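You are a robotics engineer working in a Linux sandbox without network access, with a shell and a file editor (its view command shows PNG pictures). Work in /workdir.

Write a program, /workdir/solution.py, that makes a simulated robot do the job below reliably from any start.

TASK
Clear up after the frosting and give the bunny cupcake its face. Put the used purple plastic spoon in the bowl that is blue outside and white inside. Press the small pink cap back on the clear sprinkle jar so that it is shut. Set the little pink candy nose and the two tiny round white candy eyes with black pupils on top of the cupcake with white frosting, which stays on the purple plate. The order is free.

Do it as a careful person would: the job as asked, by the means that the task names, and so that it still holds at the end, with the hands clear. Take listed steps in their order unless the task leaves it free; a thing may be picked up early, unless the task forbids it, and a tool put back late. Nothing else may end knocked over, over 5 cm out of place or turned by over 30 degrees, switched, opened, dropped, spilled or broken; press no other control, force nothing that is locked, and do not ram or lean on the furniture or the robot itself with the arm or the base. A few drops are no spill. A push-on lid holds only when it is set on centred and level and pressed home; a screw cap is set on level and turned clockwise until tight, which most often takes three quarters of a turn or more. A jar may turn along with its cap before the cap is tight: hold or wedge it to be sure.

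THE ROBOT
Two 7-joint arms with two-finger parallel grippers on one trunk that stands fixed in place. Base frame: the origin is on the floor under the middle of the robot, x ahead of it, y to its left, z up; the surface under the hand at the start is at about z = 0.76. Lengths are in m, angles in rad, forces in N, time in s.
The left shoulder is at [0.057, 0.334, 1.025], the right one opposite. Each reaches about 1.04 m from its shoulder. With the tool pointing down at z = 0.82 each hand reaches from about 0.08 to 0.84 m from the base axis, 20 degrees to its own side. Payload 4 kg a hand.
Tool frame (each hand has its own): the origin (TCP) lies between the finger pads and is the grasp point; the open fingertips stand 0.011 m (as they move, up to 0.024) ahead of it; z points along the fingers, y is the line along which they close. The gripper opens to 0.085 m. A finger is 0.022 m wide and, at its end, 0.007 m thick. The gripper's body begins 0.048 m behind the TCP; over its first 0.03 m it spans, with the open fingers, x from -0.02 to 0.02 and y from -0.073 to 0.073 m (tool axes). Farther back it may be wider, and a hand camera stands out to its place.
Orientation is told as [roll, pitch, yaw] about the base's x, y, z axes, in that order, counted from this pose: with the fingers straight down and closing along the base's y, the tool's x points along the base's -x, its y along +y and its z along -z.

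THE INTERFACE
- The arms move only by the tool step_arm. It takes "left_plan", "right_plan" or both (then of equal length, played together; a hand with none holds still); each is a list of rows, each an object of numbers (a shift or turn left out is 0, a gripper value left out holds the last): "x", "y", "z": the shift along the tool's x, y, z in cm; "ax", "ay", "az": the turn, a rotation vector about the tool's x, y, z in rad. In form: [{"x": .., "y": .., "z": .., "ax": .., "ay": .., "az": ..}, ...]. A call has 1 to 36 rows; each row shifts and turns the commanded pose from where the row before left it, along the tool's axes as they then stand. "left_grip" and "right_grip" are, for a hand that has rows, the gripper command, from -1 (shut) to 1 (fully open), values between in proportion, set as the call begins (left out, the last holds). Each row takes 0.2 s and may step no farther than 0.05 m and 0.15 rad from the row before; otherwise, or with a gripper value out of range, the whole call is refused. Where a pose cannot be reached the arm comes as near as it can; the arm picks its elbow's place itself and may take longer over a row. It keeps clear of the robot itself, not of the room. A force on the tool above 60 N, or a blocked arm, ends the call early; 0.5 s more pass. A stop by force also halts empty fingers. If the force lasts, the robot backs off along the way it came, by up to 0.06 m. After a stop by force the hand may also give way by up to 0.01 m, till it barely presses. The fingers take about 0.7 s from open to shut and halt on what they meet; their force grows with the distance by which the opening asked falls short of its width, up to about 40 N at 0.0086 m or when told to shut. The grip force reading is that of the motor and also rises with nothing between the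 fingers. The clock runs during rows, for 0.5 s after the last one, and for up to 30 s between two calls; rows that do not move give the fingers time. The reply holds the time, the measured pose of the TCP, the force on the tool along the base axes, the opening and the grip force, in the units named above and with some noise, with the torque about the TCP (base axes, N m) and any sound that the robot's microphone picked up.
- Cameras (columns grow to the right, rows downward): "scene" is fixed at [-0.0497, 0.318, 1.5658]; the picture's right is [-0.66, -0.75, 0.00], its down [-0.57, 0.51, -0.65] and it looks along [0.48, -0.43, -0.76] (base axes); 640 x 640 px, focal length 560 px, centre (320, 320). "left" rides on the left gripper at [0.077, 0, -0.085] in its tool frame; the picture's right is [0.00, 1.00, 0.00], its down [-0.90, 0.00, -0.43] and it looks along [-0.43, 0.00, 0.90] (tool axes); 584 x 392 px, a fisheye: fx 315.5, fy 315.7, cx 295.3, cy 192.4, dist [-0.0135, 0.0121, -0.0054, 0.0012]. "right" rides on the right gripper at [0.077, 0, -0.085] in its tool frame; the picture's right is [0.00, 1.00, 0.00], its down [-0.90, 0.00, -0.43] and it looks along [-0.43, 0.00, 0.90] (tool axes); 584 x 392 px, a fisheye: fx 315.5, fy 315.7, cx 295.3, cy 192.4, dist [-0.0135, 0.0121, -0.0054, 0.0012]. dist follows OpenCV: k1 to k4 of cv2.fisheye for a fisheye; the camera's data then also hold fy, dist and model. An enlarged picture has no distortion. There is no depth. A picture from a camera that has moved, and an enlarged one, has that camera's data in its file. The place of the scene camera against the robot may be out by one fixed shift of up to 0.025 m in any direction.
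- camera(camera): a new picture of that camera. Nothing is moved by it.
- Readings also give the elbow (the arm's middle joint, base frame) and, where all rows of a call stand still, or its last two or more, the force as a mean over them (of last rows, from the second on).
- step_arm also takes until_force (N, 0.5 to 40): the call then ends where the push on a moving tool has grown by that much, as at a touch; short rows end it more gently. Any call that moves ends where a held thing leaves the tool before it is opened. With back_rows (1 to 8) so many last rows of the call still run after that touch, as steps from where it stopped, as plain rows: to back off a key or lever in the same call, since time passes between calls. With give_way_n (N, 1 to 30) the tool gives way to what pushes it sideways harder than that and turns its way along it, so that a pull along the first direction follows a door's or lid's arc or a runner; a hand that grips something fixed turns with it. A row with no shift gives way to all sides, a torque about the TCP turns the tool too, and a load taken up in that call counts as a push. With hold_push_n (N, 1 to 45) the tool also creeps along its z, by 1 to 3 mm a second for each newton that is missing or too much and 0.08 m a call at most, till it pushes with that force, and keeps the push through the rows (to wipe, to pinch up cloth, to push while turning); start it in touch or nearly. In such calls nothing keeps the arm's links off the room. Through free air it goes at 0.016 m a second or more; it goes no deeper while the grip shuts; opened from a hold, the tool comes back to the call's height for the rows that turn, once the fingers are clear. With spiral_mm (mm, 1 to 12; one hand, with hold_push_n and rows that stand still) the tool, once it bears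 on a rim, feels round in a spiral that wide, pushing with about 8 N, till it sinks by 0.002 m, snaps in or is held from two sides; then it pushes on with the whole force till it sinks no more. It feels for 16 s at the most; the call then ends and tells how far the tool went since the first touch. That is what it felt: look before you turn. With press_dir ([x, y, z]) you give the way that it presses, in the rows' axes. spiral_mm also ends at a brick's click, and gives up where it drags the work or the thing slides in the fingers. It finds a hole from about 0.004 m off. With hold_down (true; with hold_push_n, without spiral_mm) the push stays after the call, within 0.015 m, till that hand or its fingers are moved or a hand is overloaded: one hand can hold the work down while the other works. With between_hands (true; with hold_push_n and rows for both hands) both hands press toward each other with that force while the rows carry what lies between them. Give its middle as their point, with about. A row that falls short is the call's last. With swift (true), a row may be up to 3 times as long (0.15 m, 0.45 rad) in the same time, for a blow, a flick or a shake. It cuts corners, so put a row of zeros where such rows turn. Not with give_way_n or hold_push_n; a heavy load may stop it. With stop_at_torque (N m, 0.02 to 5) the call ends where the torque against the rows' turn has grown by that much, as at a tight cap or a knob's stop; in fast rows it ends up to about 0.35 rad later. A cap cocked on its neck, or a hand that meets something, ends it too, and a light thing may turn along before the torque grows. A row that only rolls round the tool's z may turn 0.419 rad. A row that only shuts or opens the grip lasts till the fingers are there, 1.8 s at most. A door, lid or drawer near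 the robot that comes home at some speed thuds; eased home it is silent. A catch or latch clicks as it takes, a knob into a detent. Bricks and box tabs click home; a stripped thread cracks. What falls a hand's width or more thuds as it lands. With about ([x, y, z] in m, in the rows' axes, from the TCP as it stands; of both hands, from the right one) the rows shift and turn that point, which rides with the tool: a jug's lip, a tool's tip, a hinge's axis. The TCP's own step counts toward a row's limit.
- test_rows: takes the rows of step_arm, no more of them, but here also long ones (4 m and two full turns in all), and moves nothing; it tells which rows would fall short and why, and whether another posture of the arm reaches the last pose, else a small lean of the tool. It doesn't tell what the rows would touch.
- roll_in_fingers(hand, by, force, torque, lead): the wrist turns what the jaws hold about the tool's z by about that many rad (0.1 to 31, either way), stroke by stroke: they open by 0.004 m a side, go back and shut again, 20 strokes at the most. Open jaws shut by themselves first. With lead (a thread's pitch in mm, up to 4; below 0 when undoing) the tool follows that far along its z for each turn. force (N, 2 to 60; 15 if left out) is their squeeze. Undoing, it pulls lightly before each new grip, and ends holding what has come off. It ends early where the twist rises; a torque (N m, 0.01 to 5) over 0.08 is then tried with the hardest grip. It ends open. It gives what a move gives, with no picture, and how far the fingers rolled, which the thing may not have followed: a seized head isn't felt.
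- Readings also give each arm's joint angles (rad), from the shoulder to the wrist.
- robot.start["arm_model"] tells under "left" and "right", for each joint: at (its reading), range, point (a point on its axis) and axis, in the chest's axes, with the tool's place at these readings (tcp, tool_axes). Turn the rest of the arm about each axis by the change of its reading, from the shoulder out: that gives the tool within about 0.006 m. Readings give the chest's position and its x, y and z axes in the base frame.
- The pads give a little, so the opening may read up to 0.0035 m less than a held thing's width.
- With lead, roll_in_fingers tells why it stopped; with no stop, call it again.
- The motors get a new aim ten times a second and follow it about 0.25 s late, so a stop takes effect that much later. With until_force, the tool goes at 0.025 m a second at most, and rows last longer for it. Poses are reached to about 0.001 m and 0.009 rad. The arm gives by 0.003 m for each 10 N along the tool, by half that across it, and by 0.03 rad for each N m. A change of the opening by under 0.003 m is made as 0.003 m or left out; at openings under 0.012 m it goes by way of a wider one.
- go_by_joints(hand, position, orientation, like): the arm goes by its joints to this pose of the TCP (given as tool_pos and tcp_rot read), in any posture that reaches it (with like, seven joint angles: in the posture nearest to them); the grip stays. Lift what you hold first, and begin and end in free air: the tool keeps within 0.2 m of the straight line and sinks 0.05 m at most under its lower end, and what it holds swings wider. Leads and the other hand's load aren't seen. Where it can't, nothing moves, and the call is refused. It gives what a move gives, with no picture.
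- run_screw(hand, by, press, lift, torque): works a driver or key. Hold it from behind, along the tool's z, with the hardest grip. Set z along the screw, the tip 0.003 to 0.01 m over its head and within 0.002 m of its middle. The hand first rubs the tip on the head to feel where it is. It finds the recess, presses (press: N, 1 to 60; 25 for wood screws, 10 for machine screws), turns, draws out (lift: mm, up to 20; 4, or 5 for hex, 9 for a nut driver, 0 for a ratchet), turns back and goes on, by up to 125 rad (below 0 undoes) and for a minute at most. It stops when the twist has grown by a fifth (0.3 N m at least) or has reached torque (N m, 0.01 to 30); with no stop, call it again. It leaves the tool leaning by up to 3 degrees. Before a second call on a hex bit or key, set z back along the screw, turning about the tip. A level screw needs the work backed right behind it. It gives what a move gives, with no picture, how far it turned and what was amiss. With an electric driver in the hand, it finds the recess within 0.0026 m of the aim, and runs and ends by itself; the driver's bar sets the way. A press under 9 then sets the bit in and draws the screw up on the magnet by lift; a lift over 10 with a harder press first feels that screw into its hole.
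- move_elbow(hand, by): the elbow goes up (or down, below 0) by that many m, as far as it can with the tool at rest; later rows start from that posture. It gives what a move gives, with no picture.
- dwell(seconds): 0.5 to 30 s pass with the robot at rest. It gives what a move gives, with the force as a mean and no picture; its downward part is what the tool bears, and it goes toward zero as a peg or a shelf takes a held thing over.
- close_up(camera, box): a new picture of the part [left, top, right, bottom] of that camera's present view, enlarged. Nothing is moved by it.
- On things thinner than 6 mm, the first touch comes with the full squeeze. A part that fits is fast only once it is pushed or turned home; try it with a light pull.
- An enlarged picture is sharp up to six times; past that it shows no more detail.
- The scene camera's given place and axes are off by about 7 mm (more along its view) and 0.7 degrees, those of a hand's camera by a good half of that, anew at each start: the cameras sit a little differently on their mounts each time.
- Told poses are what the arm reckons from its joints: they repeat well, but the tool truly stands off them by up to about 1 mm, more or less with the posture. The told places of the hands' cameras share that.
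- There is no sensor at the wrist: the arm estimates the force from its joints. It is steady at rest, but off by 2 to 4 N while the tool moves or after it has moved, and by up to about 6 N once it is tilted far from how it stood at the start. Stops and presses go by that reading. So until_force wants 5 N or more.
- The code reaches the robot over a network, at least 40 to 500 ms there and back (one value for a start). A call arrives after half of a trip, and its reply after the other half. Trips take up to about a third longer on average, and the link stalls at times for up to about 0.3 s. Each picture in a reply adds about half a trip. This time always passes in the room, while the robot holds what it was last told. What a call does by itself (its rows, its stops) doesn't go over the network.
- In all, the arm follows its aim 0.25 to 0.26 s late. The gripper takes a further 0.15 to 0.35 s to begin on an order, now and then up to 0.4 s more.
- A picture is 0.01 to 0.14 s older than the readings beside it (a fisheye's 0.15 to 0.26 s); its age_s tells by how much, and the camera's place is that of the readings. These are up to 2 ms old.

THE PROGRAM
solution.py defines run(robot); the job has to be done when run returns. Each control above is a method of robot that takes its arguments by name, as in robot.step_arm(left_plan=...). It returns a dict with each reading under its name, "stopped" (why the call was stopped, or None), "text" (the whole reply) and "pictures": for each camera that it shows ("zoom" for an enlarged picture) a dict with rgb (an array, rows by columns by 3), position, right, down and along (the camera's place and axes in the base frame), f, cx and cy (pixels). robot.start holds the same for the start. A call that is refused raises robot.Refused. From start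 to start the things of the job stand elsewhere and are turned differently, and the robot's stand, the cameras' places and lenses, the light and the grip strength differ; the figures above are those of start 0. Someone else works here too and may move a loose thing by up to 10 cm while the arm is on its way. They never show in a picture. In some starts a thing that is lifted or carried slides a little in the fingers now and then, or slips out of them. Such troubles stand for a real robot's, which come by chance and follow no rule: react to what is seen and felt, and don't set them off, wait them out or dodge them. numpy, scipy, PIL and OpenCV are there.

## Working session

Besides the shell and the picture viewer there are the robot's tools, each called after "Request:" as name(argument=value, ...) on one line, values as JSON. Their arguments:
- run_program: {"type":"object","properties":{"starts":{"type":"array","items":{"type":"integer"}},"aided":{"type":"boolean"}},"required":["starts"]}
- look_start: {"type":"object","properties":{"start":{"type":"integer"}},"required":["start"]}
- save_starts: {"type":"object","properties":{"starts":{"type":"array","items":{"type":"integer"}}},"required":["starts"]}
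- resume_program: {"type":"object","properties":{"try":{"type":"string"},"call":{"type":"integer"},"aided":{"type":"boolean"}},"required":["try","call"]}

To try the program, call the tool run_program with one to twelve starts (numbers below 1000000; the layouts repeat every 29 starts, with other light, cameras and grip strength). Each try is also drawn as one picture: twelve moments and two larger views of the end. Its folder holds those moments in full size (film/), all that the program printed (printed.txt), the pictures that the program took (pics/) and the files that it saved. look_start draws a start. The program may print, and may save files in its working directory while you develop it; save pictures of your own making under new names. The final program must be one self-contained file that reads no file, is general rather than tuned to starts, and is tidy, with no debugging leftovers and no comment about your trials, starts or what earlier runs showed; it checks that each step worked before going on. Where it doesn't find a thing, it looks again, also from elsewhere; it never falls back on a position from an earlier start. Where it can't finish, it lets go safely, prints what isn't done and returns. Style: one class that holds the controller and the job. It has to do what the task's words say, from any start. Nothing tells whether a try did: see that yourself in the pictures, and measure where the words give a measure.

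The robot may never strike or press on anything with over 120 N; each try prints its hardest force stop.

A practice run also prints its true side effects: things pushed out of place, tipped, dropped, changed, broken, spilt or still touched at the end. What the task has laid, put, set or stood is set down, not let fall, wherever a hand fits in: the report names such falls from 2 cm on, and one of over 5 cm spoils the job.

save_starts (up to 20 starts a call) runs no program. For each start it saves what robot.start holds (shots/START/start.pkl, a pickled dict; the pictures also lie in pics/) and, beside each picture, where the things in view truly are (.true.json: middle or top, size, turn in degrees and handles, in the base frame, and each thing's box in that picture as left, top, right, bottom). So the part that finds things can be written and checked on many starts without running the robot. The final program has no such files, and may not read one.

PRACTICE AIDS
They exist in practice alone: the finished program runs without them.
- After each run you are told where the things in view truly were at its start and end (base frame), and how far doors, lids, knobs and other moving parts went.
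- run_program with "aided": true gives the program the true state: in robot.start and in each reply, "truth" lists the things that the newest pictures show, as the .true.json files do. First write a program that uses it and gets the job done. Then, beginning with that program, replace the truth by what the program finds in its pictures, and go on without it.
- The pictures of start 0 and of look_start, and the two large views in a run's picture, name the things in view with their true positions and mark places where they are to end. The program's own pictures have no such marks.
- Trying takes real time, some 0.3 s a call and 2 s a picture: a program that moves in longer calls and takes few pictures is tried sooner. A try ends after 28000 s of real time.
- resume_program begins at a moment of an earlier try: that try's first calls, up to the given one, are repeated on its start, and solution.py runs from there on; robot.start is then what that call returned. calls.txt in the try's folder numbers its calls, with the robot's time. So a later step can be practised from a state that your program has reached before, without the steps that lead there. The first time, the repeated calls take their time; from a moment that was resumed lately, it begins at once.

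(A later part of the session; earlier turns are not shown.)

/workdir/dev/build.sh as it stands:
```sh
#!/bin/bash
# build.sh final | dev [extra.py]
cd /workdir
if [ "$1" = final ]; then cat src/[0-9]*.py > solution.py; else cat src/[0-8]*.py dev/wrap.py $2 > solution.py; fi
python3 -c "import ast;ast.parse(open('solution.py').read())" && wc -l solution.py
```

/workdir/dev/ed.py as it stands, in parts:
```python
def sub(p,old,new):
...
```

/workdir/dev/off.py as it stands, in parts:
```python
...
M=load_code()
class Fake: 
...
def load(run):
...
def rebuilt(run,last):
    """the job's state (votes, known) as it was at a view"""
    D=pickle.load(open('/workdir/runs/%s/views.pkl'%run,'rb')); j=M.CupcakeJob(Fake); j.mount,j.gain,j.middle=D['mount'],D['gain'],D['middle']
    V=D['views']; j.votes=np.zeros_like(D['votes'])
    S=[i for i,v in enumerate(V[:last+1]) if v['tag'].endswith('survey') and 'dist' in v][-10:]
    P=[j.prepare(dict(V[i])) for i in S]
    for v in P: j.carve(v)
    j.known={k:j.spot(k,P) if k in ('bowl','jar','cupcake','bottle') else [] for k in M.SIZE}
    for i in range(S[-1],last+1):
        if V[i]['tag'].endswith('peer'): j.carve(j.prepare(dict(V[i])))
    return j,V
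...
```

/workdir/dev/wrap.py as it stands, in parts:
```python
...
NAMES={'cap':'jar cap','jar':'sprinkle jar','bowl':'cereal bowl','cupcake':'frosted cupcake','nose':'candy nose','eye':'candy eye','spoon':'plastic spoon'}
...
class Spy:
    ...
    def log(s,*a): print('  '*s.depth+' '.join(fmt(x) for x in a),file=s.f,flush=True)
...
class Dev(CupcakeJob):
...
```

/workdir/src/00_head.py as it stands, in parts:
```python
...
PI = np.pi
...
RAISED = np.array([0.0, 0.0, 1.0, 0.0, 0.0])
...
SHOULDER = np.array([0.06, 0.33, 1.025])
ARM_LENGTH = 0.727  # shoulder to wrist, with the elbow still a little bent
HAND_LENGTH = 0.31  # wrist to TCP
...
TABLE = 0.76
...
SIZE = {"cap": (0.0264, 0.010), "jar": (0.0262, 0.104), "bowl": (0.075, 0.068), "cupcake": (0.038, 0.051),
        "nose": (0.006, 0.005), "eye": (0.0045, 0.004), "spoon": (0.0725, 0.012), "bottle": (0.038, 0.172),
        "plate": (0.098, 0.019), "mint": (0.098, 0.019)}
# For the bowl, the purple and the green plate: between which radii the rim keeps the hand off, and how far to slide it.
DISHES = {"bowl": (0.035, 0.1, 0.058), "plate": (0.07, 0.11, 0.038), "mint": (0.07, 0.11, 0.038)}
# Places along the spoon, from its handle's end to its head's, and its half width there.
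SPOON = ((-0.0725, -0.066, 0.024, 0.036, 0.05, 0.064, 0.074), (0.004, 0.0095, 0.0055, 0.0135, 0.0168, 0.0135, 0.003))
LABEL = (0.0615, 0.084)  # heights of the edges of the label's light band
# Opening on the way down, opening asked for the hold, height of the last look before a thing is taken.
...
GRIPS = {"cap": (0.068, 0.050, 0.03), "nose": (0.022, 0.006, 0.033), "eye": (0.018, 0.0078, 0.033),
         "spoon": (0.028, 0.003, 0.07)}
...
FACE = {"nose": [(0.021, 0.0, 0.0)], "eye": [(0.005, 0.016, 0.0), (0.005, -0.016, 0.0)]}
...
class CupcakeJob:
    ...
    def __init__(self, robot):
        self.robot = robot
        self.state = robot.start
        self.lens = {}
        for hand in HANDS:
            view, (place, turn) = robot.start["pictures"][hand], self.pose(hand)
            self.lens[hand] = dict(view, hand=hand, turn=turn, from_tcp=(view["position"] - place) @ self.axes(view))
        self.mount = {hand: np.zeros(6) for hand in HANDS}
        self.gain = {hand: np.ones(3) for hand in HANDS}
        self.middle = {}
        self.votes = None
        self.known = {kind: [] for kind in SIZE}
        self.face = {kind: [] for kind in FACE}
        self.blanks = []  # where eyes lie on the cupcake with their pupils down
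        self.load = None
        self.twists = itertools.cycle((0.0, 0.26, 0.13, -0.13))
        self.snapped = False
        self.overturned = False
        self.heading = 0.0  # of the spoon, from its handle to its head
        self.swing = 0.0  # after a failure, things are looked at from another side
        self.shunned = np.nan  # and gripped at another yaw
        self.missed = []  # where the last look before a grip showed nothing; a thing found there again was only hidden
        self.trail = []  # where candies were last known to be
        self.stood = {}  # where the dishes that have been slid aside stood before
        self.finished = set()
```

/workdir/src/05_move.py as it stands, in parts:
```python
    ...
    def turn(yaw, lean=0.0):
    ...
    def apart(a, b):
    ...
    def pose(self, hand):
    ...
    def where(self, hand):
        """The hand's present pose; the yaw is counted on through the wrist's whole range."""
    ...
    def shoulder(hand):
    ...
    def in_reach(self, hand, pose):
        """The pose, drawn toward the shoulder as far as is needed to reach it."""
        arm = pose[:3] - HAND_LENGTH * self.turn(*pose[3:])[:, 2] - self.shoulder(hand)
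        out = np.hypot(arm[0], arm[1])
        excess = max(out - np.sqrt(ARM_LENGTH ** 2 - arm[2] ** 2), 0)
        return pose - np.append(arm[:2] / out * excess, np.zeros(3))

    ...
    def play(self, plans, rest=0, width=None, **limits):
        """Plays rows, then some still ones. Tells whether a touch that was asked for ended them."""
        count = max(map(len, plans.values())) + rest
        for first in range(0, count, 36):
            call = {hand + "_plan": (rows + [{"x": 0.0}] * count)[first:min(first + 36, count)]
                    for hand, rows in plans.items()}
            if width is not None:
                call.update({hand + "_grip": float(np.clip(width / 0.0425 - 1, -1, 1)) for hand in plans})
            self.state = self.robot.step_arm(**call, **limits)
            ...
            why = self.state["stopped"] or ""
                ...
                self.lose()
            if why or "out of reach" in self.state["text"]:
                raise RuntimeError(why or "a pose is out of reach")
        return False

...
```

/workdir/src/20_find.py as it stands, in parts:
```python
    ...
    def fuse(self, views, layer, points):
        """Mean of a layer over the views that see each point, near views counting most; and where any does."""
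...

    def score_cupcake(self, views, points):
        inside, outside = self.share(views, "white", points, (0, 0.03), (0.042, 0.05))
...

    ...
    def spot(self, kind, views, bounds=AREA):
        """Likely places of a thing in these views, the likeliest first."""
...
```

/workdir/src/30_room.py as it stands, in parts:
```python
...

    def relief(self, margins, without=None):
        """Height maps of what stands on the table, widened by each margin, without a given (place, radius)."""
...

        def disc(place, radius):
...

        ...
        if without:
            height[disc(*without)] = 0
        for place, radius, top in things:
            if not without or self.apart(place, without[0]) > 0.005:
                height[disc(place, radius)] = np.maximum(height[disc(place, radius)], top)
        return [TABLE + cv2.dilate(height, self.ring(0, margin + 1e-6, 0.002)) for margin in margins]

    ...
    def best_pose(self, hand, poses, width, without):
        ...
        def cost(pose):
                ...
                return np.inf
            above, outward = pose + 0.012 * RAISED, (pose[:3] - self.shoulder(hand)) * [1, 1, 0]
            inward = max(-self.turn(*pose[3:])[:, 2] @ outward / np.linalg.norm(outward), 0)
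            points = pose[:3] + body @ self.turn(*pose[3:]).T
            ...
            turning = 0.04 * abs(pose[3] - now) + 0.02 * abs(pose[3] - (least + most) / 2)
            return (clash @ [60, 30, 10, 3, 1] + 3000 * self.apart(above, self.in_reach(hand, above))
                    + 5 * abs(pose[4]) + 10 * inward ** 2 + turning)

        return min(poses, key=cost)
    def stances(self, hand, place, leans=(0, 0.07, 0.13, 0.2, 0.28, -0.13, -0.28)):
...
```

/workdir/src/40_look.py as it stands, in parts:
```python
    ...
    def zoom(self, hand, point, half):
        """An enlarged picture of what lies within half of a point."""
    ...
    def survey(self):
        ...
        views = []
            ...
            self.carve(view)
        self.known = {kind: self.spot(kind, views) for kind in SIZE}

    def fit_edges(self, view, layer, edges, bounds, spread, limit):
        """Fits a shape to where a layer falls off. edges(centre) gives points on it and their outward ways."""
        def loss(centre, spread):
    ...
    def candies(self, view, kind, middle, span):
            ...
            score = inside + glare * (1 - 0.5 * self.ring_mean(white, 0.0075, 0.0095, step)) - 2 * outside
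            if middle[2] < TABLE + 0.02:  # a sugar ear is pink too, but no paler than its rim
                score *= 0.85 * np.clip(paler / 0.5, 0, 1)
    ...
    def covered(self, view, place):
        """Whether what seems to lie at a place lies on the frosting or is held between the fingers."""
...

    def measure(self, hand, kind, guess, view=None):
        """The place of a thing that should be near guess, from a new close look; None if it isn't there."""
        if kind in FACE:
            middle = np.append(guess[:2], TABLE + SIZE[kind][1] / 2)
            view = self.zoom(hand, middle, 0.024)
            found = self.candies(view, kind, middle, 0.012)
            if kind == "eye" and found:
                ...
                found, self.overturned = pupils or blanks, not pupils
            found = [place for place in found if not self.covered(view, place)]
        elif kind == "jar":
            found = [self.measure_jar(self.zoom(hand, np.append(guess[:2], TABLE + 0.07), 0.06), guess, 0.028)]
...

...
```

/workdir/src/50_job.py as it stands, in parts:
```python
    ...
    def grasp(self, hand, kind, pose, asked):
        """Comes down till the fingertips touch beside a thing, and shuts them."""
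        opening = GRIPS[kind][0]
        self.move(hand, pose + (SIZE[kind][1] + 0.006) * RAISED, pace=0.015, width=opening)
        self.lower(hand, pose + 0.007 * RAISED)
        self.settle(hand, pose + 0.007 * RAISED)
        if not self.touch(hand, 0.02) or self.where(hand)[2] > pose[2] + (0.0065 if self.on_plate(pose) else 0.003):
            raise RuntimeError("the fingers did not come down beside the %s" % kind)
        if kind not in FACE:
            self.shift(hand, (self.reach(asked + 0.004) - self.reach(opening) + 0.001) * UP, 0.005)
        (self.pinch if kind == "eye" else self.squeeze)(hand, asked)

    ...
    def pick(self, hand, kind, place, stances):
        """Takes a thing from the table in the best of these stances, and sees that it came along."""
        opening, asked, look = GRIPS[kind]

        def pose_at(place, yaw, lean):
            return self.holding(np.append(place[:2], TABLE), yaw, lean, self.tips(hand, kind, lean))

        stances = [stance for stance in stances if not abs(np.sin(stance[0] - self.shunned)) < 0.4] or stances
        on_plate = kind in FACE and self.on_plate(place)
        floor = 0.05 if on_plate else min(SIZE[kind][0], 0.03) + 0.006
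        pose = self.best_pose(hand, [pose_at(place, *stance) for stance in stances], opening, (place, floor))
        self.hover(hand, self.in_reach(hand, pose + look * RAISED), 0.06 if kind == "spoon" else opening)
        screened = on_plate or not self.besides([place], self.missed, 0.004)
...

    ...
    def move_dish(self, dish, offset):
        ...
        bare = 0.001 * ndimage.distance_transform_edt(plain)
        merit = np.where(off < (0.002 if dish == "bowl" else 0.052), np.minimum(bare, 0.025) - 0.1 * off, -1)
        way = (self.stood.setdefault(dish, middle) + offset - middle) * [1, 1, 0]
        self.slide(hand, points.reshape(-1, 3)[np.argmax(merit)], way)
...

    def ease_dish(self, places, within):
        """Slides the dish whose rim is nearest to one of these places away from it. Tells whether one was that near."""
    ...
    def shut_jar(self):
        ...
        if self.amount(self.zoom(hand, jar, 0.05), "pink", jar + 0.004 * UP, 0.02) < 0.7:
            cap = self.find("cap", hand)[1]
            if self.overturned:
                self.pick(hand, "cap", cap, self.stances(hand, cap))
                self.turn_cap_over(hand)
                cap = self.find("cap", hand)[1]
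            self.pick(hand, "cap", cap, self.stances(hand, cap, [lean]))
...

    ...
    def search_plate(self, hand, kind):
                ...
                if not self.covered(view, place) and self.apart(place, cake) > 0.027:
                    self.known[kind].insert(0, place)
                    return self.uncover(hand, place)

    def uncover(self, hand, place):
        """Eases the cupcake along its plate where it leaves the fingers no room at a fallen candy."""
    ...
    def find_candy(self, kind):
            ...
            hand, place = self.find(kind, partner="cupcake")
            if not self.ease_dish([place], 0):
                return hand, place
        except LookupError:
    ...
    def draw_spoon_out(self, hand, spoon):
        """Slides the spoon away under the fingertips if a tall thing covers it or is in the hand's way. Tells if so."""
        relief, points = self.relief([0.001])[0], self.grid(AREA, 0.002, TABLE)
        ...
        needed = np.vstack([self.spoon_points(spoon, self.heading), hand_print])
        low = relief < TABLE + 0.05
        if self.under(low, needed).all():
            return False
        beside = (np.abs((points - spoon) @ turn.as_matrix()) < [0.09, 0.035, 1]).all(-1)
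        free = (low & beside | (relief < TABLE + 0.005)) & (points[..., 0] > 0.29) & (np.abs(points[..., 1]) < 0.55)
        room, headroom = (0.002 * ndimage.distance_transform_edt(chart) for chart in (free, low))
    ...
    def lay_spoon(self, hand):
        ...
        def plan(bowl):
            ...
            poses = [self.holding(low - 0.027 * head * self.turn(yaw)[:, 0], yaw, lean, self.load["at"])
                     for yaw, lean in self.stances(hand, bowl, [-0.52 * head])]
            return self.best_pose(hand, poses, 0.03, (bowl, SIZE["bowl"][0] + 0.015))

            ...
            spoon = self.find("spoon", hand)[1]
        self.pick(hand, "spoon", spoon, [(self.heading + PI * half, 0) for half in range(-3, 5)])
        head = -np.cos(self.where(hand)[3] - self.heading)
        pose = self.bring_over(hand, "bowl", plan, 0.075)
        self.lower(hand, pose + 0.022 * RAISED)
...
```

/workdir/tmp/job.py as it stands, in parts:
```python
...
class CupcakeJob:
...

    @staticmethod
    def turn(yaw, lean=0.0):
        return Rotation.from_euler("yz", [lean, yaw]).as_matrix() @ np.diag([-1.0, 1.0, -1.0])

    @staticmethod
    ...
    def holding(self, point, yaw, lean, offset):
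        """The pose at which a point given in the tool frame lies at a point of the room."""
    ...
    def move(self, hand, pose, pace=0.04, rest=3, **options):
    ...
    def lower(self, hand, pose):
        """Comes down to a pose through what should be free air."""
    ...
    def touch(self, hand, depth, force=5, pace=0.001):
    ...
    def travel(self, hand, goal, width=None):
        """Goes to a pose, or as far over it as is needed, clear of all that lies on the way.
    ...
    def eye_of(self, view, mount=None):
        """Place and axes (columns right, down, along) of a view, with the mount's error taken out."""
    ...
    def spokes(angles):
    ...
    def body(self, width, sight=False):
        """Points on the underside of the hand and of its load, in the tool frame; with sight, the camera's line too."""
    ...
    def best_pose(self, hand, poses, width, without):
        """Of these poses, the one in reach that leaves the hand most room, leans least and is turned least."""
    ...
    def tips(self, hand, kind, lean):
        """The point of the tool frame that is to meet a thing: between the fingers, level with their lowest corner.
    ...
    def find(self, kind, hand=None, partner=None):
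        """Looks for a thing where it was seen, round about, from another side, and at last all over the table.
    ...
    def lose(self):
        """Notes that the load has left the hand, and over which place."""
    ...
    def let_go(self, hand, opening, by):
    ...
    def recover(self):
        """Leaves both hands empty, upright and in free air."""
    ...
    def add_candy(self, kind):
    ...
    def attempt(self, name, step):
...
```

View /workdir/tmp/m1.png

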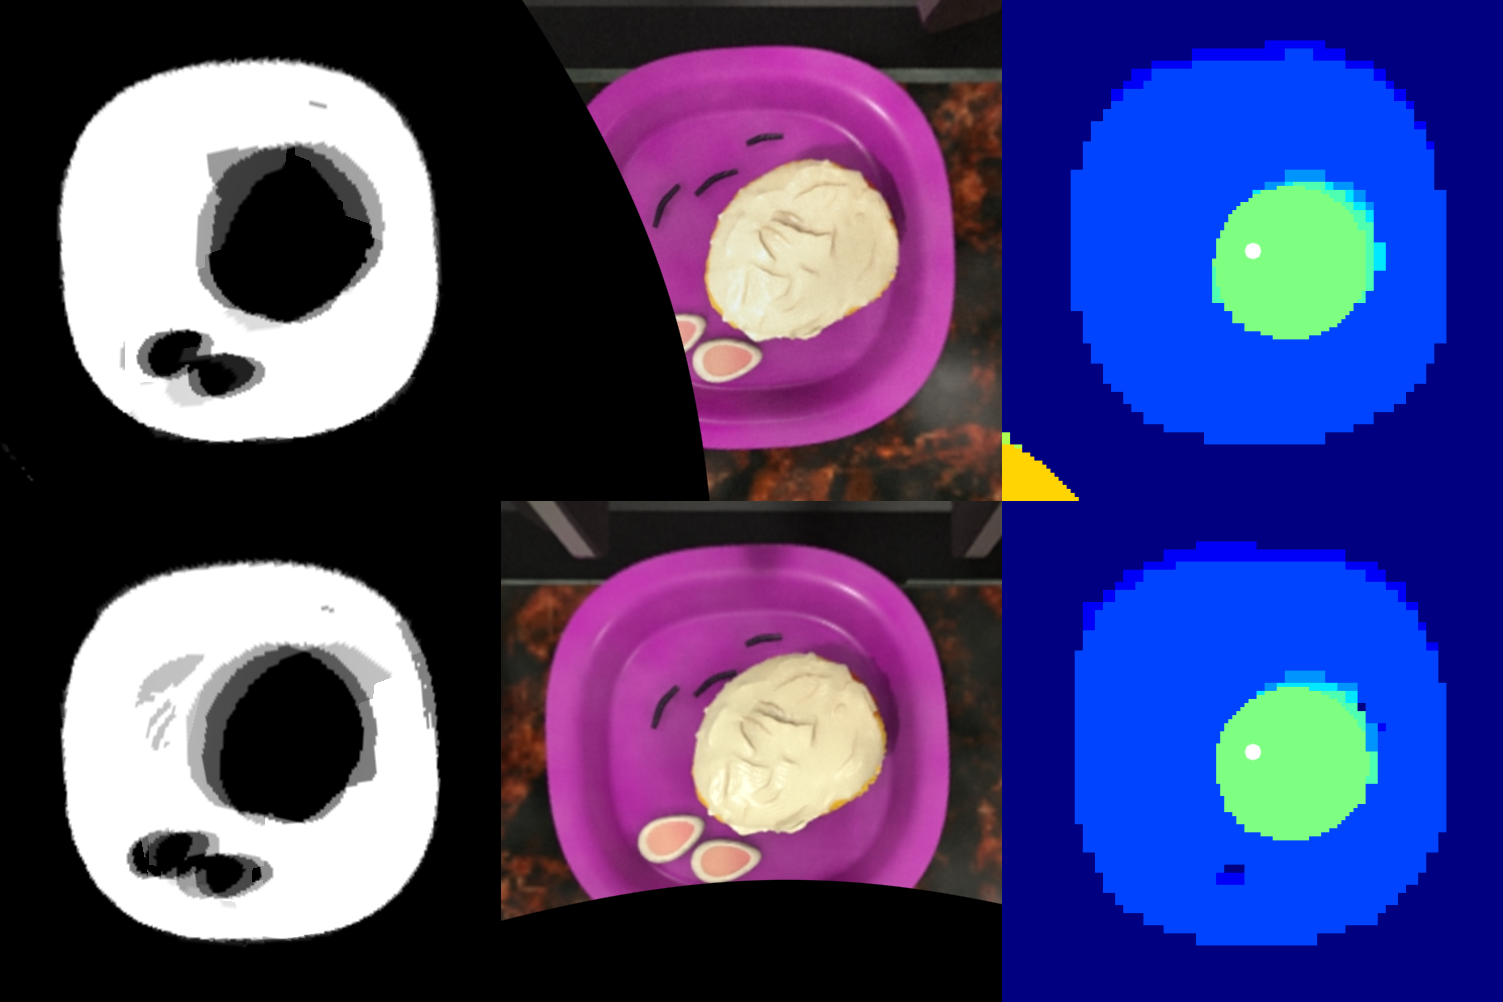

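```bash
cd /workdir/dev; cat x_stage.py; cat ed.py; cp -r ../src ../src_v1
python3 - <<'E'
from ed import sub
# ---- inner reach limit, and poses that fell short
sub('00_head.py','ARM_LENGTH = 0.727  # shoulder to wrist, with the elbow still a little bent',
    'ARM_SPAN = np.array([0.25, 0.727])  # shoulder to wrist, with the elbow nearly folded and nearly straight')
sub('05_move.py','''        """The pose, drawn toward the shoulder as far as is needed to reach it."""
        arm = pose[:3] - HAND_LENGTH * self.turn(*pose[3:])[:, 2] - self.shoulder(hand)
        out = np.hypot(arm[0], arm[1])
        excess = max(out - np.sqrt(ARM_LENGTH ** 2 - arm[2] ** 2), 0)
''','''        """The pose, shifted toward the shoulder or away from it as far as is needed to reach it."""
        arm = pose[:3] - HAND_LENGTH * self.turn(*pose[3:])[:, 2] - self.shoulder(hand)
        out = np.hypot(arm[0], arm[1])
        excess = out - np.clip(out, *np.sqrt(np.maximum(ARM_SPAN ** 2 - arm[2] ** 2, 0)))
''')
sub('05_move.py','''            if why or "out of reach" in self.state["text"]:
                raise RuntimeError(why or "a pose is out of reach")
''','''            if why:
                raise RuntimeError(why)
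            if "out of reach" in self.state["text"]:
                self.awkward += [self.where(hand) for hand in plans]
                raise RuntimeError("a pose is out of reach")
''')
sub('00_head.py','''        self.missed = []''','''        self.awkward = []  # poses at which an arm could go no farther
        self.missed = []''')
sub('30_room.py','''            return (clash @ [60, 30, 10, 3, 1] + 3000 * self.apart(above, self.in_reach(hand, above))
                    + 5 * abs(pose[4]) + 10 * inward ** 2 + turning)
''','''            short = max(self.apart(at, self.in_reach(hand, at)) for at in (pose, pose + 0.012 * RAISED))
            awkward = sum(self.apart(pose, other) < 0.12 and abs(pose[3] - other[3]) < 0.7 for other in self.awkward)
            return (clash @ [60, 30, 10, 3, 1] + 3000 * short + 4 * awkward + 5 * abs(pose[4]) + 10 * inward ** 2
                    + turning)
''')
sub('30_room.py','''            above, outward = pose + 0.012 * RAISED, (pose[:3] - self.shoulder(hand)) * [1, 1, 0]
''','''            outward = (pose[:3] - self.shoulder(hand)) * [1, 1, 0]
''')
sub('50_job.py','''                     for yaw, lean in self.stances(hand, bowl, [-0.52 * head])]
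''','''                     for yaw, lean in self.stances(hand, bowl, [np.clip(self.load["home"][4] - 0.52 * head, -0.65, 0.65)])]
''')
E
grep -n ARM_LENGTH ../src/*
```

```text
def MAIN(job):
    for h in HANDS: job.unfold(h)
    job.survey(); job.finished|={'cap'}
    candies=job.known['nose'][:1]+job.known['eye'][:2]
    gap={d:min((job.apart(c,job.known[d][0])-SIZE[d][0],i) for i,c in enumerate(candies)) for d in ('bowl','plate')}
    dish='bowl' if gap['bowl'][0]<0.06 and gap['plate'][0]>0.03 else 'plate'
    c=candies[gap[dish][1]]; m=job.known[dish][0]; u=(c-m)*[1,1,0]; r=np.linalg.norm(u); u/=r
    want={'bowl':0.05 if gap['plate'][0]>0.06 else 0.09,'plate':0.083 if gap['bowl'][0]<0.06 else 0.1}[dish]
    print('stage',dish,want,'candy',gap[dish][1])
    old={k:list(job.known[k]) for k in FACE}
    job.move_dish(dish,(r-want)*u); job.stood={}
    job.known.update(old)
    job.robot.log('STAGED')
    job.run()
def sub(p,old,new):
    p='/workdir/src/'+p; s=open(p).read(); assert s.count(old)==1,(p,old,s.count(old)); open(p,'w').write(s.replace(old,new))
```

```bash
cd /workdir/dev; python3 - <<'E'
from ed import sub
sub('50_job.py','''                     for yaw, lean in self.stances(hand, bowl, [np.clip(self.load["home"][4] - 0.52 * head, -0.65, 0.65)])]
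''','''                     for yaw, lean in self.stances(hand, bowl, [tilt])]
''')
sub('50_job.py','''        self.pick(hand, "spoon", spoon, [(self.heading + PI * half, 0) for half in range(-3, 5)])
        head = -np.cos(self.where(hand)[3] - self.heading)
''','''        self.pick(hand, "spoon", spoon, [(self.heading + PI * half, lean)
                                         for half in range(-3, 5) for lean in (0, 0.13, -0.13, 0.28, -0.28)])
        head = -np.cos(self.where(hand)[3] - self.heading)
        tilt = np.clip(self.load["home"][4] - 0.52 * head, -0.65, 0.65)
''')
# ---- plate model
sub('00_head.py','''LABEL = (''','''# A plate's floor, wall and lip: shares of the way from its middle to its edge, and the heights there.
PLATE = ((0, 0.74, 0.86, 1), (0.003, 0.003, 0.016, 0.019))
LABEL = (''')
sub('00_head.py','''        self.face = {kind''','''        self.plates = []  # their middles, and the bearing of a corner of each
        self.face = {kind''')
sub('20_find.py','''    def score_cupcake(self, views, points):''','''    def plate_corner(self, views, kind, middle):
        """The bearing of one of a plate's four round corners."""
        angles = np.linspace(0, 2 * PI, 120, endpoint=False)
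        rim = middle + np.linspace(0.09, 0.106, 9)[:, None, None] * self.spokes(angles)
        return np.angle((self.fuse(views, kind, rim)[0] * np.exp(4j * angles)).sum()) / 4

    def score_cupcake(self, views, points):''')
sub('40_look.py','''        self.known = {kind: self.spot(kind, views) for kind in SIZE}
''','''        self.known = {kind: self.spot(kind, views) for kind in SIZE}
        self.plates = [(middle, self.plate_corner(views, kind, middle))
                       for kind in ("plate", "mint") for middle in self.known[kind][:1]]
''')
sub('30_room.py','''    def relief(self, margins, without=None):''','''    def plate_top(self, points):
        """How high over the table the upper face of a plate is at these points; 0 where there is none."""
        height = np.zeros(points.shape[:-1], np.float32)
        for middle, corner in self.plates:
            x, y, _ = np.moveaxis(points - middle, -1, 0)
            edge = 0.097 + 0.004 * np.cos(4 * (np.arctan2(y, x) - corner))
            height += np.interp(np.hypot(x, y) / edge, *PLATE, right=0)
        return height

    def relief(self, margins, without=None):''')
sub('30_room.py','''            height[disc(*without)] = 0
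''','''            height[disc(*without)] = 0
        plates = self.plate_top(points)
        height = np.where((plates > 0) & (height < 0.021), plates, height)
''')
sub('40_look.py','''            if middle[2] < TABLE + 0.02:''','''            if middle[2] < TABLE + 0.03:''')
sub('40_look.py','''    def measure(self, hand, kind, guess, view=None):''','''    def grounded(self, view, kind, place):
        """The place on the line of sight to a candy at which it rests on the table or on a plate."""
        camera, levels = self.eye_of(view)[0], np.linspace(0, 0.02, 81)
        parts = (TABLE + SIZE[kind][1] / 2 + levels - camera[2]) / (place - camera)[2]
        line = camera + (place - camera) * parts[:, None]
        return line[np.argmin(np.abs(self.plate_top(line) - levels) - 0.05 * levels)]

    def measure(self, hand, kind, guess, view=None):''')
sub('40_look.py','''            middle = np.append(guess[:2], TABLE + SIZE[kind][1] / 2)
            view = self.zoom(hand, middle, 0.024)
''','''            middle = np.append(guess[:2], TABLE + SIZE[kind][1] / 2 + self.plate_top(guess))
            view = self.zoom(hand, middle, 0.024)
''')
sub('40_look.py','''            found = [place for place in found if not self.covered(view, place)]
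        elif kind == "jar":''','''            found = [self.grounded(view, kind, place) for place in found if not self.covered(view, place)]
        elif kind == "jar":''')
E
grep -n "on_plate" ../src/*
```

```text
../src/50_job.py:17:    def on_plate(self, place, margin=0.0):
../src/50_job.py:44:        if not self.touch(hand, 0.02) or self.where(hand)[2] > pose[2] + (0.0065 if self.on_plate(pose) else 0.003):
../src/50_job.py:68:        on_plate = kind in FACE and self.on_plate(place)
../src/50_job.py:69:        floor = 0.05 if on_plate else min(SIZE[kind][0], 0.03) + 0.006
../src/50_job.py:72:        screened = on_plate or not self.besides([place], self.missed, 0.004)
../src/50_job.py:386:        lost = [place for place in self.known[kind][:1] if place[2] > TABLE + 0.03 and self.on_plate(place, 0.04)]
```

```bash
cd /workdir/dev; python3 - <<'E'
from ed import sub
sub('50_job.py','''    def on_plate(self, place, margin=0.0):
        return any(self.apart(place, cake) < 0.1 + margin for cake in self.known["cupcake"][:1])
''','''    @staticmethod
    def on_plate(kind, place):
        return place[2] - SIZE[kind][1] / 2 > TABLE + 0.002
''')
sub('50_job.py','''        """Comes down till the fingertips touch beside a thing, and shuts them."""
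        opening = GRIPS[kind][0]
        self.move(''','''        """Comes down till the fingertips touch beside a thing, and shuts them.

        A plate tips under a push too light to be felt, so over one they go just as low as its face."""
        opening = GRIPS[kind][0]
        points = self.body(opening) @ self.turn(*pose[3:]).T
        tops = self.plate_top(pose[:3] + points)
        over = np.max((TABLE + tops - points[:, 2])[tops > 0], initial=0) - pose[2]
        if over > 0.003:
            raise RuntimeError("a plate's rim keeps the fingers from the %s" % kind)
        self.move(''')
sub('50_job.py','''        if not self.touch(hand, 0.02) or self.where(hand)[2] > pose[2] + (0.0065 if self.on_plate(pose) else 0.003):
            raise''','''        touched = self.touch(hand, min(self.where(hand)[2] - pose[2] - over + 0.001, 0.02))
        if not (touched or over > -0.004) or self.where(hand)[2] > pose[2] + 0.003:
            raise''')
sub('50_job.py','''        """Takes a thing from the table in the best of these stances, and sees that it came along."""
        opening, asked, look = GRIPS[kind]

        def pose_at(place, yaw, lean):
            return self.holding(np.append(place[:2], TABLE), yaw, lean, self.tips(hand, kind, lean))

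        stances = [stance for stance in stances if not abs(np.sin(stance[0] - self.shunned)) < 0.4] or stances
        on_plate = kind in FACE and self.on_plate(place)
        floor = 0.05 if on_plate else min(SIZE[kind][0], 0.03) + 0.006
        pose = self.best_pose(hand, [pose_at(place, *stance) for stance in stances], opening, (place, floor))
''','''        """Takes a thing up in the best of these stances, and sees that it came along."""
        opening, asked, look = GRIPS[kind]
        on_plate = self.on_plate(kind, place)
        floor = place[2] - SIZE[kind][1] / 2 if on_plate else TABLE

        def pose_at(place, yaw, lean):
            return self.holding(np.append(place[:2], floor), yaw, lean, self.tips(hand, kind, lean))

        stances = [stance for stance in stances if not abs(np.sin(stance[0] - self.shunned)) < 0.4] or stances
        own = 0.05 if on_plate else min(SIZE[kind][0], 0.03) + 0.006
        pose = self.best_pose(hand, [pose_at(place, *stance) for stance in stances], opening, (place, own))
''')
sub('50_job.py','''        lost = [place for place in self.known[kind][:1] if place[2] > TABLE + 0.03 and self.on_plate(place, 0.04)]
''','''        lost = [place for place in self.known[kind][:1] for cake in self.known["cupcake"][:1]
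                if place[2] > TABLE + 0.03 and self.apart(place, cake) < 0.14]
''')
sub('50_job.py','''            if not self.ease_dish([place], 0):
''','''            if self.on_plate(kind, place) or not self.ease_dish([place], 0):
''')
sub('00_head.py','"plate": (0.07, 0.11, 0.038), "mint": (0.07, 0.11, 0.038)}','"plate": (0.07, 0.115, 0.038), "mint": (0.07, 0.115, 0.038)}')
sub('50_job.py','''            cap = self.find("cap", hand)[1]
            if self.overturned:
''','''            cap = self.find("cap", hand)[1]
            if self.ease_dish([cap], 0.012):
                cap = self.find("cap", hand)[1]
            if self.overturned:
''')
sub('50_job.py','''                    self.known[kind].insert(0, place)
                    return self.uncover(hand, place)
''','''                    self.known[kind].insert(0, self.grounded(view, kind, place))
                    return self.uncover(hand, self.known[kind][0])
''')
sub('50_job.py','''        """Slides the spoon away under the fingertips if a tall thing covers it or is in the hand's way. Tells if so."""''',
'''        """Slides the spoon away under the fingertips if something covers it or is in the hand's way. Tells if so."""''')
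sub('50_job.py','''        low = relief < TABLE + 0.05
''','''        low = (relief < TABLE + 0.05) & (self.plate_top(points) == 0)
''')
sub('50_job.py','''        free = (low & beside | (relief < TABLE + 0.005)) & (points''','''        free = low & (beside | (relief < TABLE + 0.005)) & (points''')
sub('50_job.py','''        merit = np.where(off < (0.002 if dish == "bowl" else 0.052), np.minimum(bare, 0.025) - 0.1 * off, -1)
''','''        backed = (off < (0.002 if dish == "bowl" else 0.052)) & (points[..., 0] > middle[0] - 0.015)  # by the table
        merit = np.where(backed, np.minimum(bare, 0.025) - 0.1 * off, -1)
''')
sub('off.py' if 0 else '../dev/off.py',"j.known={k:j.spot(k,P) if k in ('bowl','jar','cupcake','bottle') else [] for k in M.SIZE}","j.known={k:j.spot(k,P) if k in ('bowl','jar','cupcake','bottle','plate','mint') else [] for k in M.SIZE}; j.plates=[(m,j.plate_corner(P,k,m)) for k in ('plate','mint') for m in j.known[k][:1]]")
E
cat > t_plate2.py <<'E'
from off import *
j,V=rebuilt('041_start24',22)
print([(m,np.degrees(c)) for m,c in j.plates])
mid,corner=j.plates[0]; cake=j.known['cupcake'][0]
j.state=dict(Fake.start)
for kind in ('nose','eye'):
  for deg in (0,45,90,135,-45,-90):
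    a=np.radians(deg+3); edge=0.097+0.004*np.cos(4*(a-corner)); out=[]
    for r in (0.74*edge-0.012,0.74*edge-M.SIZE[kind][0],0.9*edge,0.96*edge,edge+0.008,edge+0.014,edge+0.02):
        p=mid*[1,1,0]+r*j.spokes(np.array(a)); floor=M.TABLE+float(j.plate_top(p)); p[2]=floor+M.SIZE[kind][1]/2
        j.known['cupcake']=[cake if j.apart(p,cake)>0.055 else cake+(0.06-j.apart(p,cake))*(cake-p)*[1,1,0]/j.apart(p,cake)]
        hand='left'; op=M.GRIPS[kind][0]
        poses=[j.holding(np.append(p[:2],floor),y,l,j.tips(hand,kind,l)) for y,l in j.stances(hand,p)]
        pose=j.best_pose(hand,poses,op,(p,0.05 if floor>M.TABLE else 0.012))
        def over(pose):
            pts=j.body(op)@j.turn(*pose[3:]).T; tops=j.plate_top(pose[:3]+pts)
            return np.max((M.TABLE+tops-pts[:,2])[tops>0],initial=0)-pose[2]
        out.append('r%3.0f l%+.2f o%5.1f(%5.1f)'%(r*1000,pose[4],max(over(pose)*1000,-99),max(min(map(over,poses))*1000,-99)))
    print(kind,'%4d'%deg,' | '.join(out))
E
python3 t_plate2.py
```

```text
[(array([ 0.29888015, -0.01464516,  0.776     ]), np.float64(-41.573128371289755)), (array([ 0.64727851, -0.15472236,  0.77600002]), np.float64(41.66475314510163))]
nose    0 r 57 l-0.28 o  0.0(  0.0) | r 63 l+0.07 o  6.5(  0.4) | r 84 l+0.13 o  0.3( -9.5) | r 89 l+0.00 o  0.5( -5.9) | r101 l-0.13 o 13.0( 12.8) | r107 l+0.13 o-19.9(-21.3) | r113 l-0.13 o-19.7(-99.0)
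nose   45 r 63 l-0.28 o  0.0(  0.0) | r 69 l-0.13 o  3.9(  3.7) | r 91 l-0.13 o  0.4( -7.9) | r 97 l+0.00 o  0.8( -3.4) | r109 l-0.13 o-20.0(-20.2) | r115 l-0.13 o-19.8(-23.3) | r121 l-0.13 o-39.6(-99.0)
nose   90 r 57 l+0.28 o  0.0(  0.0) | r 63 l+0.28 o  1.3(  0.9) | r 84 l-0.13 o  0.3(-10.9) | r 89 l+0.00 o  0.8( -5.7) | r101 l-0.13 o 18.9(-20.5) | r107 l-0.13 o-19.9(-23.0) | r113 l-0.13 o-19.6(-99.0)
nose  135 r 63 l+0.28 o  0.0(  0.0) | r 69 l+0.20 o  4.3(  4.0) | r 91 l-0.13 o  0.4( -9.3) | r 97 l+0.00 o  0.6( -4.7) | r109 l-0.13 o-19.7(-20.2) | r115 l-0.13 o-19.8(-23.1) | r121 l-0.13 o-39.7(-99.0)
nose  -45 r 63 l-0.13 o  0.0(  0.0) | r 69 l-0.13 o  3.3(  3.3) | r 91 l+0.13 o  0.3( -9.2) | r 97 l+0.00 o  0.7( -4.8) | r109 l+0.13 o-20.2(-20.2) | r115 l+0.28 o-17.6(-21.3) | r121 l+0.28 o-17.5(-99.0)
nose  -90 r 57 l-0.13 o  0.0(  0.0) | r 63 l-0.13 o  0.8(  0.6) | r 84 l+0.07 o  0.9(-10.7) | r 89 l+0.00 o -2.1( -5.9) | r101 l+0.13 o 13.2( 12.8) | r107 l+0.13 o-19.7(-21.4) | r113 l+0.13 o-39.5(-99.0)
eye    0 r 57 l-0.28 o  0.0(  0.0) | r 64 l-0.13 o  5.6(  0.0) | r 84 l+0.07 o  0.7( -6.6) | r 89 l+0.00 o  0.5( -3.1) | r101 l-0.13 o 13.0(-19.5) | r107 l+0.13 o-19.6(-21.3) | r113 l+0.20 o-18.7(-99.0)
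eye   45 r 63 l-0.13 o  0.0(  0.0) | r 70 l-0.28 o  3.7(  3.1) | r 91 l-0.13 o  0.3( -0.2) | r 97 l+0.00 o  0.8( -2.1) | r109 l+0.20 o-19.2(-20.0) | r115 l-0.13 o-19.9(-23.2) | r121 l-0.13 o-39.6(-99.0)
eye   90 r 57 l+0.28 o  0.0(  0.0) | r 64 l+0.28 o  0.2(  0.2) | r 84 l-0.13 o  0.3( -6.5) | r 89 l+0.00 o  0.8( -3.2) | r101 l-0.28 o-18.3(-20.5) | r107 l-0.13 o-19.7(-23.1) | r113 l-0.13 o-19.8(-97.4)
eye  135 r 63 l+0.28 o  0.0(  0.0) | r 70 l+0.28 o  3.5(  3.2) | r 91 l-0.13 o  0.3( -0.1) | r 97 l+0.00 o  0.7( -2.6) | r109 l-0.13 o-19.9(-19.9) | r115 l-0.28 o-17.4(-23.3) | r121 l-0.13 o-39.7(-97.4)
eye  -45 r 63 l-0.13 o  0.0(  0.0) | r 70 l-0.13 o  4.0(  2.8) | r 91 l+0.07 o  0.7( -0.2) | r 97 l+0.00 o  0.8( -2.6) | r109 l+0.20 o-18.8(-19.7) | r115 l+0.28 o-17.4(-21.2) | r121 l+0.28 o-17.6(-99.0)
eye  -90 r 57 l-0.13 o  0.0(  0.0) | r 64 l-0.28 o  0.0(  0.0) | r 84 l+0.07 o  1.0( -6.5) | r 89 l+0.00 o -1.7( -3.2) | r101 l+0.20 o 13.4(-19.6) | r107 l+0.13 o-19.8(-21.3) | r113 l+0.13 o-39.5(-99.0)
```

```bash
cd /workdir/dev; cat > x_drop.py <<'E'

class Picked(BaseException): pass
def no_carry(self,*a): raise Picked()
def truths(job,tag):
    T=job.robot.truth or []
    pl=[t for t in T if t['name']=='plastic plate' and t['centre'][0]<0.55]
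    mid=pl[0]['centre'] if pl else job.plates[0][0]
    out=[]
    for t in T:
        if t['name']==NAMES[job.staged] and job.apart(t['centre'],mid)<0.16:
            out.append('r%.0f b%.0f z%.0f t%s model%.1f'%(1000*job.apart(t['centre'],mid),np.degrees(np.arctan2(t['centre'][1]-mid[1],t['centre'][0]-mid[0])),1000*(t['centre'][2]-TABLE),t.get('tilt'),1000*job.plate_top(np.array(t['centre']))))
    job.robot.log('STAGE',tag,*out,'plate',*[str((t['centre'],t['tilt'],t['yaw'])) for t in pl],'cake',*[str(t['centre']) for t in T if t['name']=='frosted cupcake'])
def MAIN(job):
    rng=np.random.default_rng(int(abs(job.state['left_tool_pos'][0]*1e4+job.state['right_tool_pos'][1]*1e5)))
    job.staged=kind=KIND
    Dev.bring_over=no_carry
    def fetch():
        for n in range(4):
            try: job.attempt(kind,lambda: job.add_candy(kind))
            except Picked: job.swing=0.0; return n+1
            if job.face[kind]: return 0
        return 0
    fetch()
    for i in range(5):
        if not job.load: break
        hand=job.load['hand']; mid=job.plates[0][0]
        a=np.radians(rng.uniform(-10,110)); r=rng.uniform(*RADII); h=rng.choice(HEIGHTS)
        target=np.append(mid[:2],TABLE+h)+r*job.spokes(np.array(a))
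        try:
            here=job.where(hand); pose=job.holding(target,here[3],here[4],job.load['at'])
            job.travel(hand,pose+0.02*RAISED); job.lower(hand,pose); job.lose(); job.let_go(hand,0.03,0.06)
        except RuntimeError as e: job.robot.log('STAGE lost',str(e)[:60]); job.recover()
        job.known[kind][0][2]=TABLE+0.04
        job.look(hand); truths(job,'drop r%.0f b%.0f h%.0f ->'%(r*1000,np.degrees(a),h*1000))
        n=fetch()
        job.look(hand); truths(job,'   fetched in %d:'%n)
    job.recover()
KIND='nose'; RADII=(0.068,0.1); HEIGHTS=(0.028,0.045,0.065)
E
./build.sh dev dev/x_drop.py
```

```text
1580 solution.py
```

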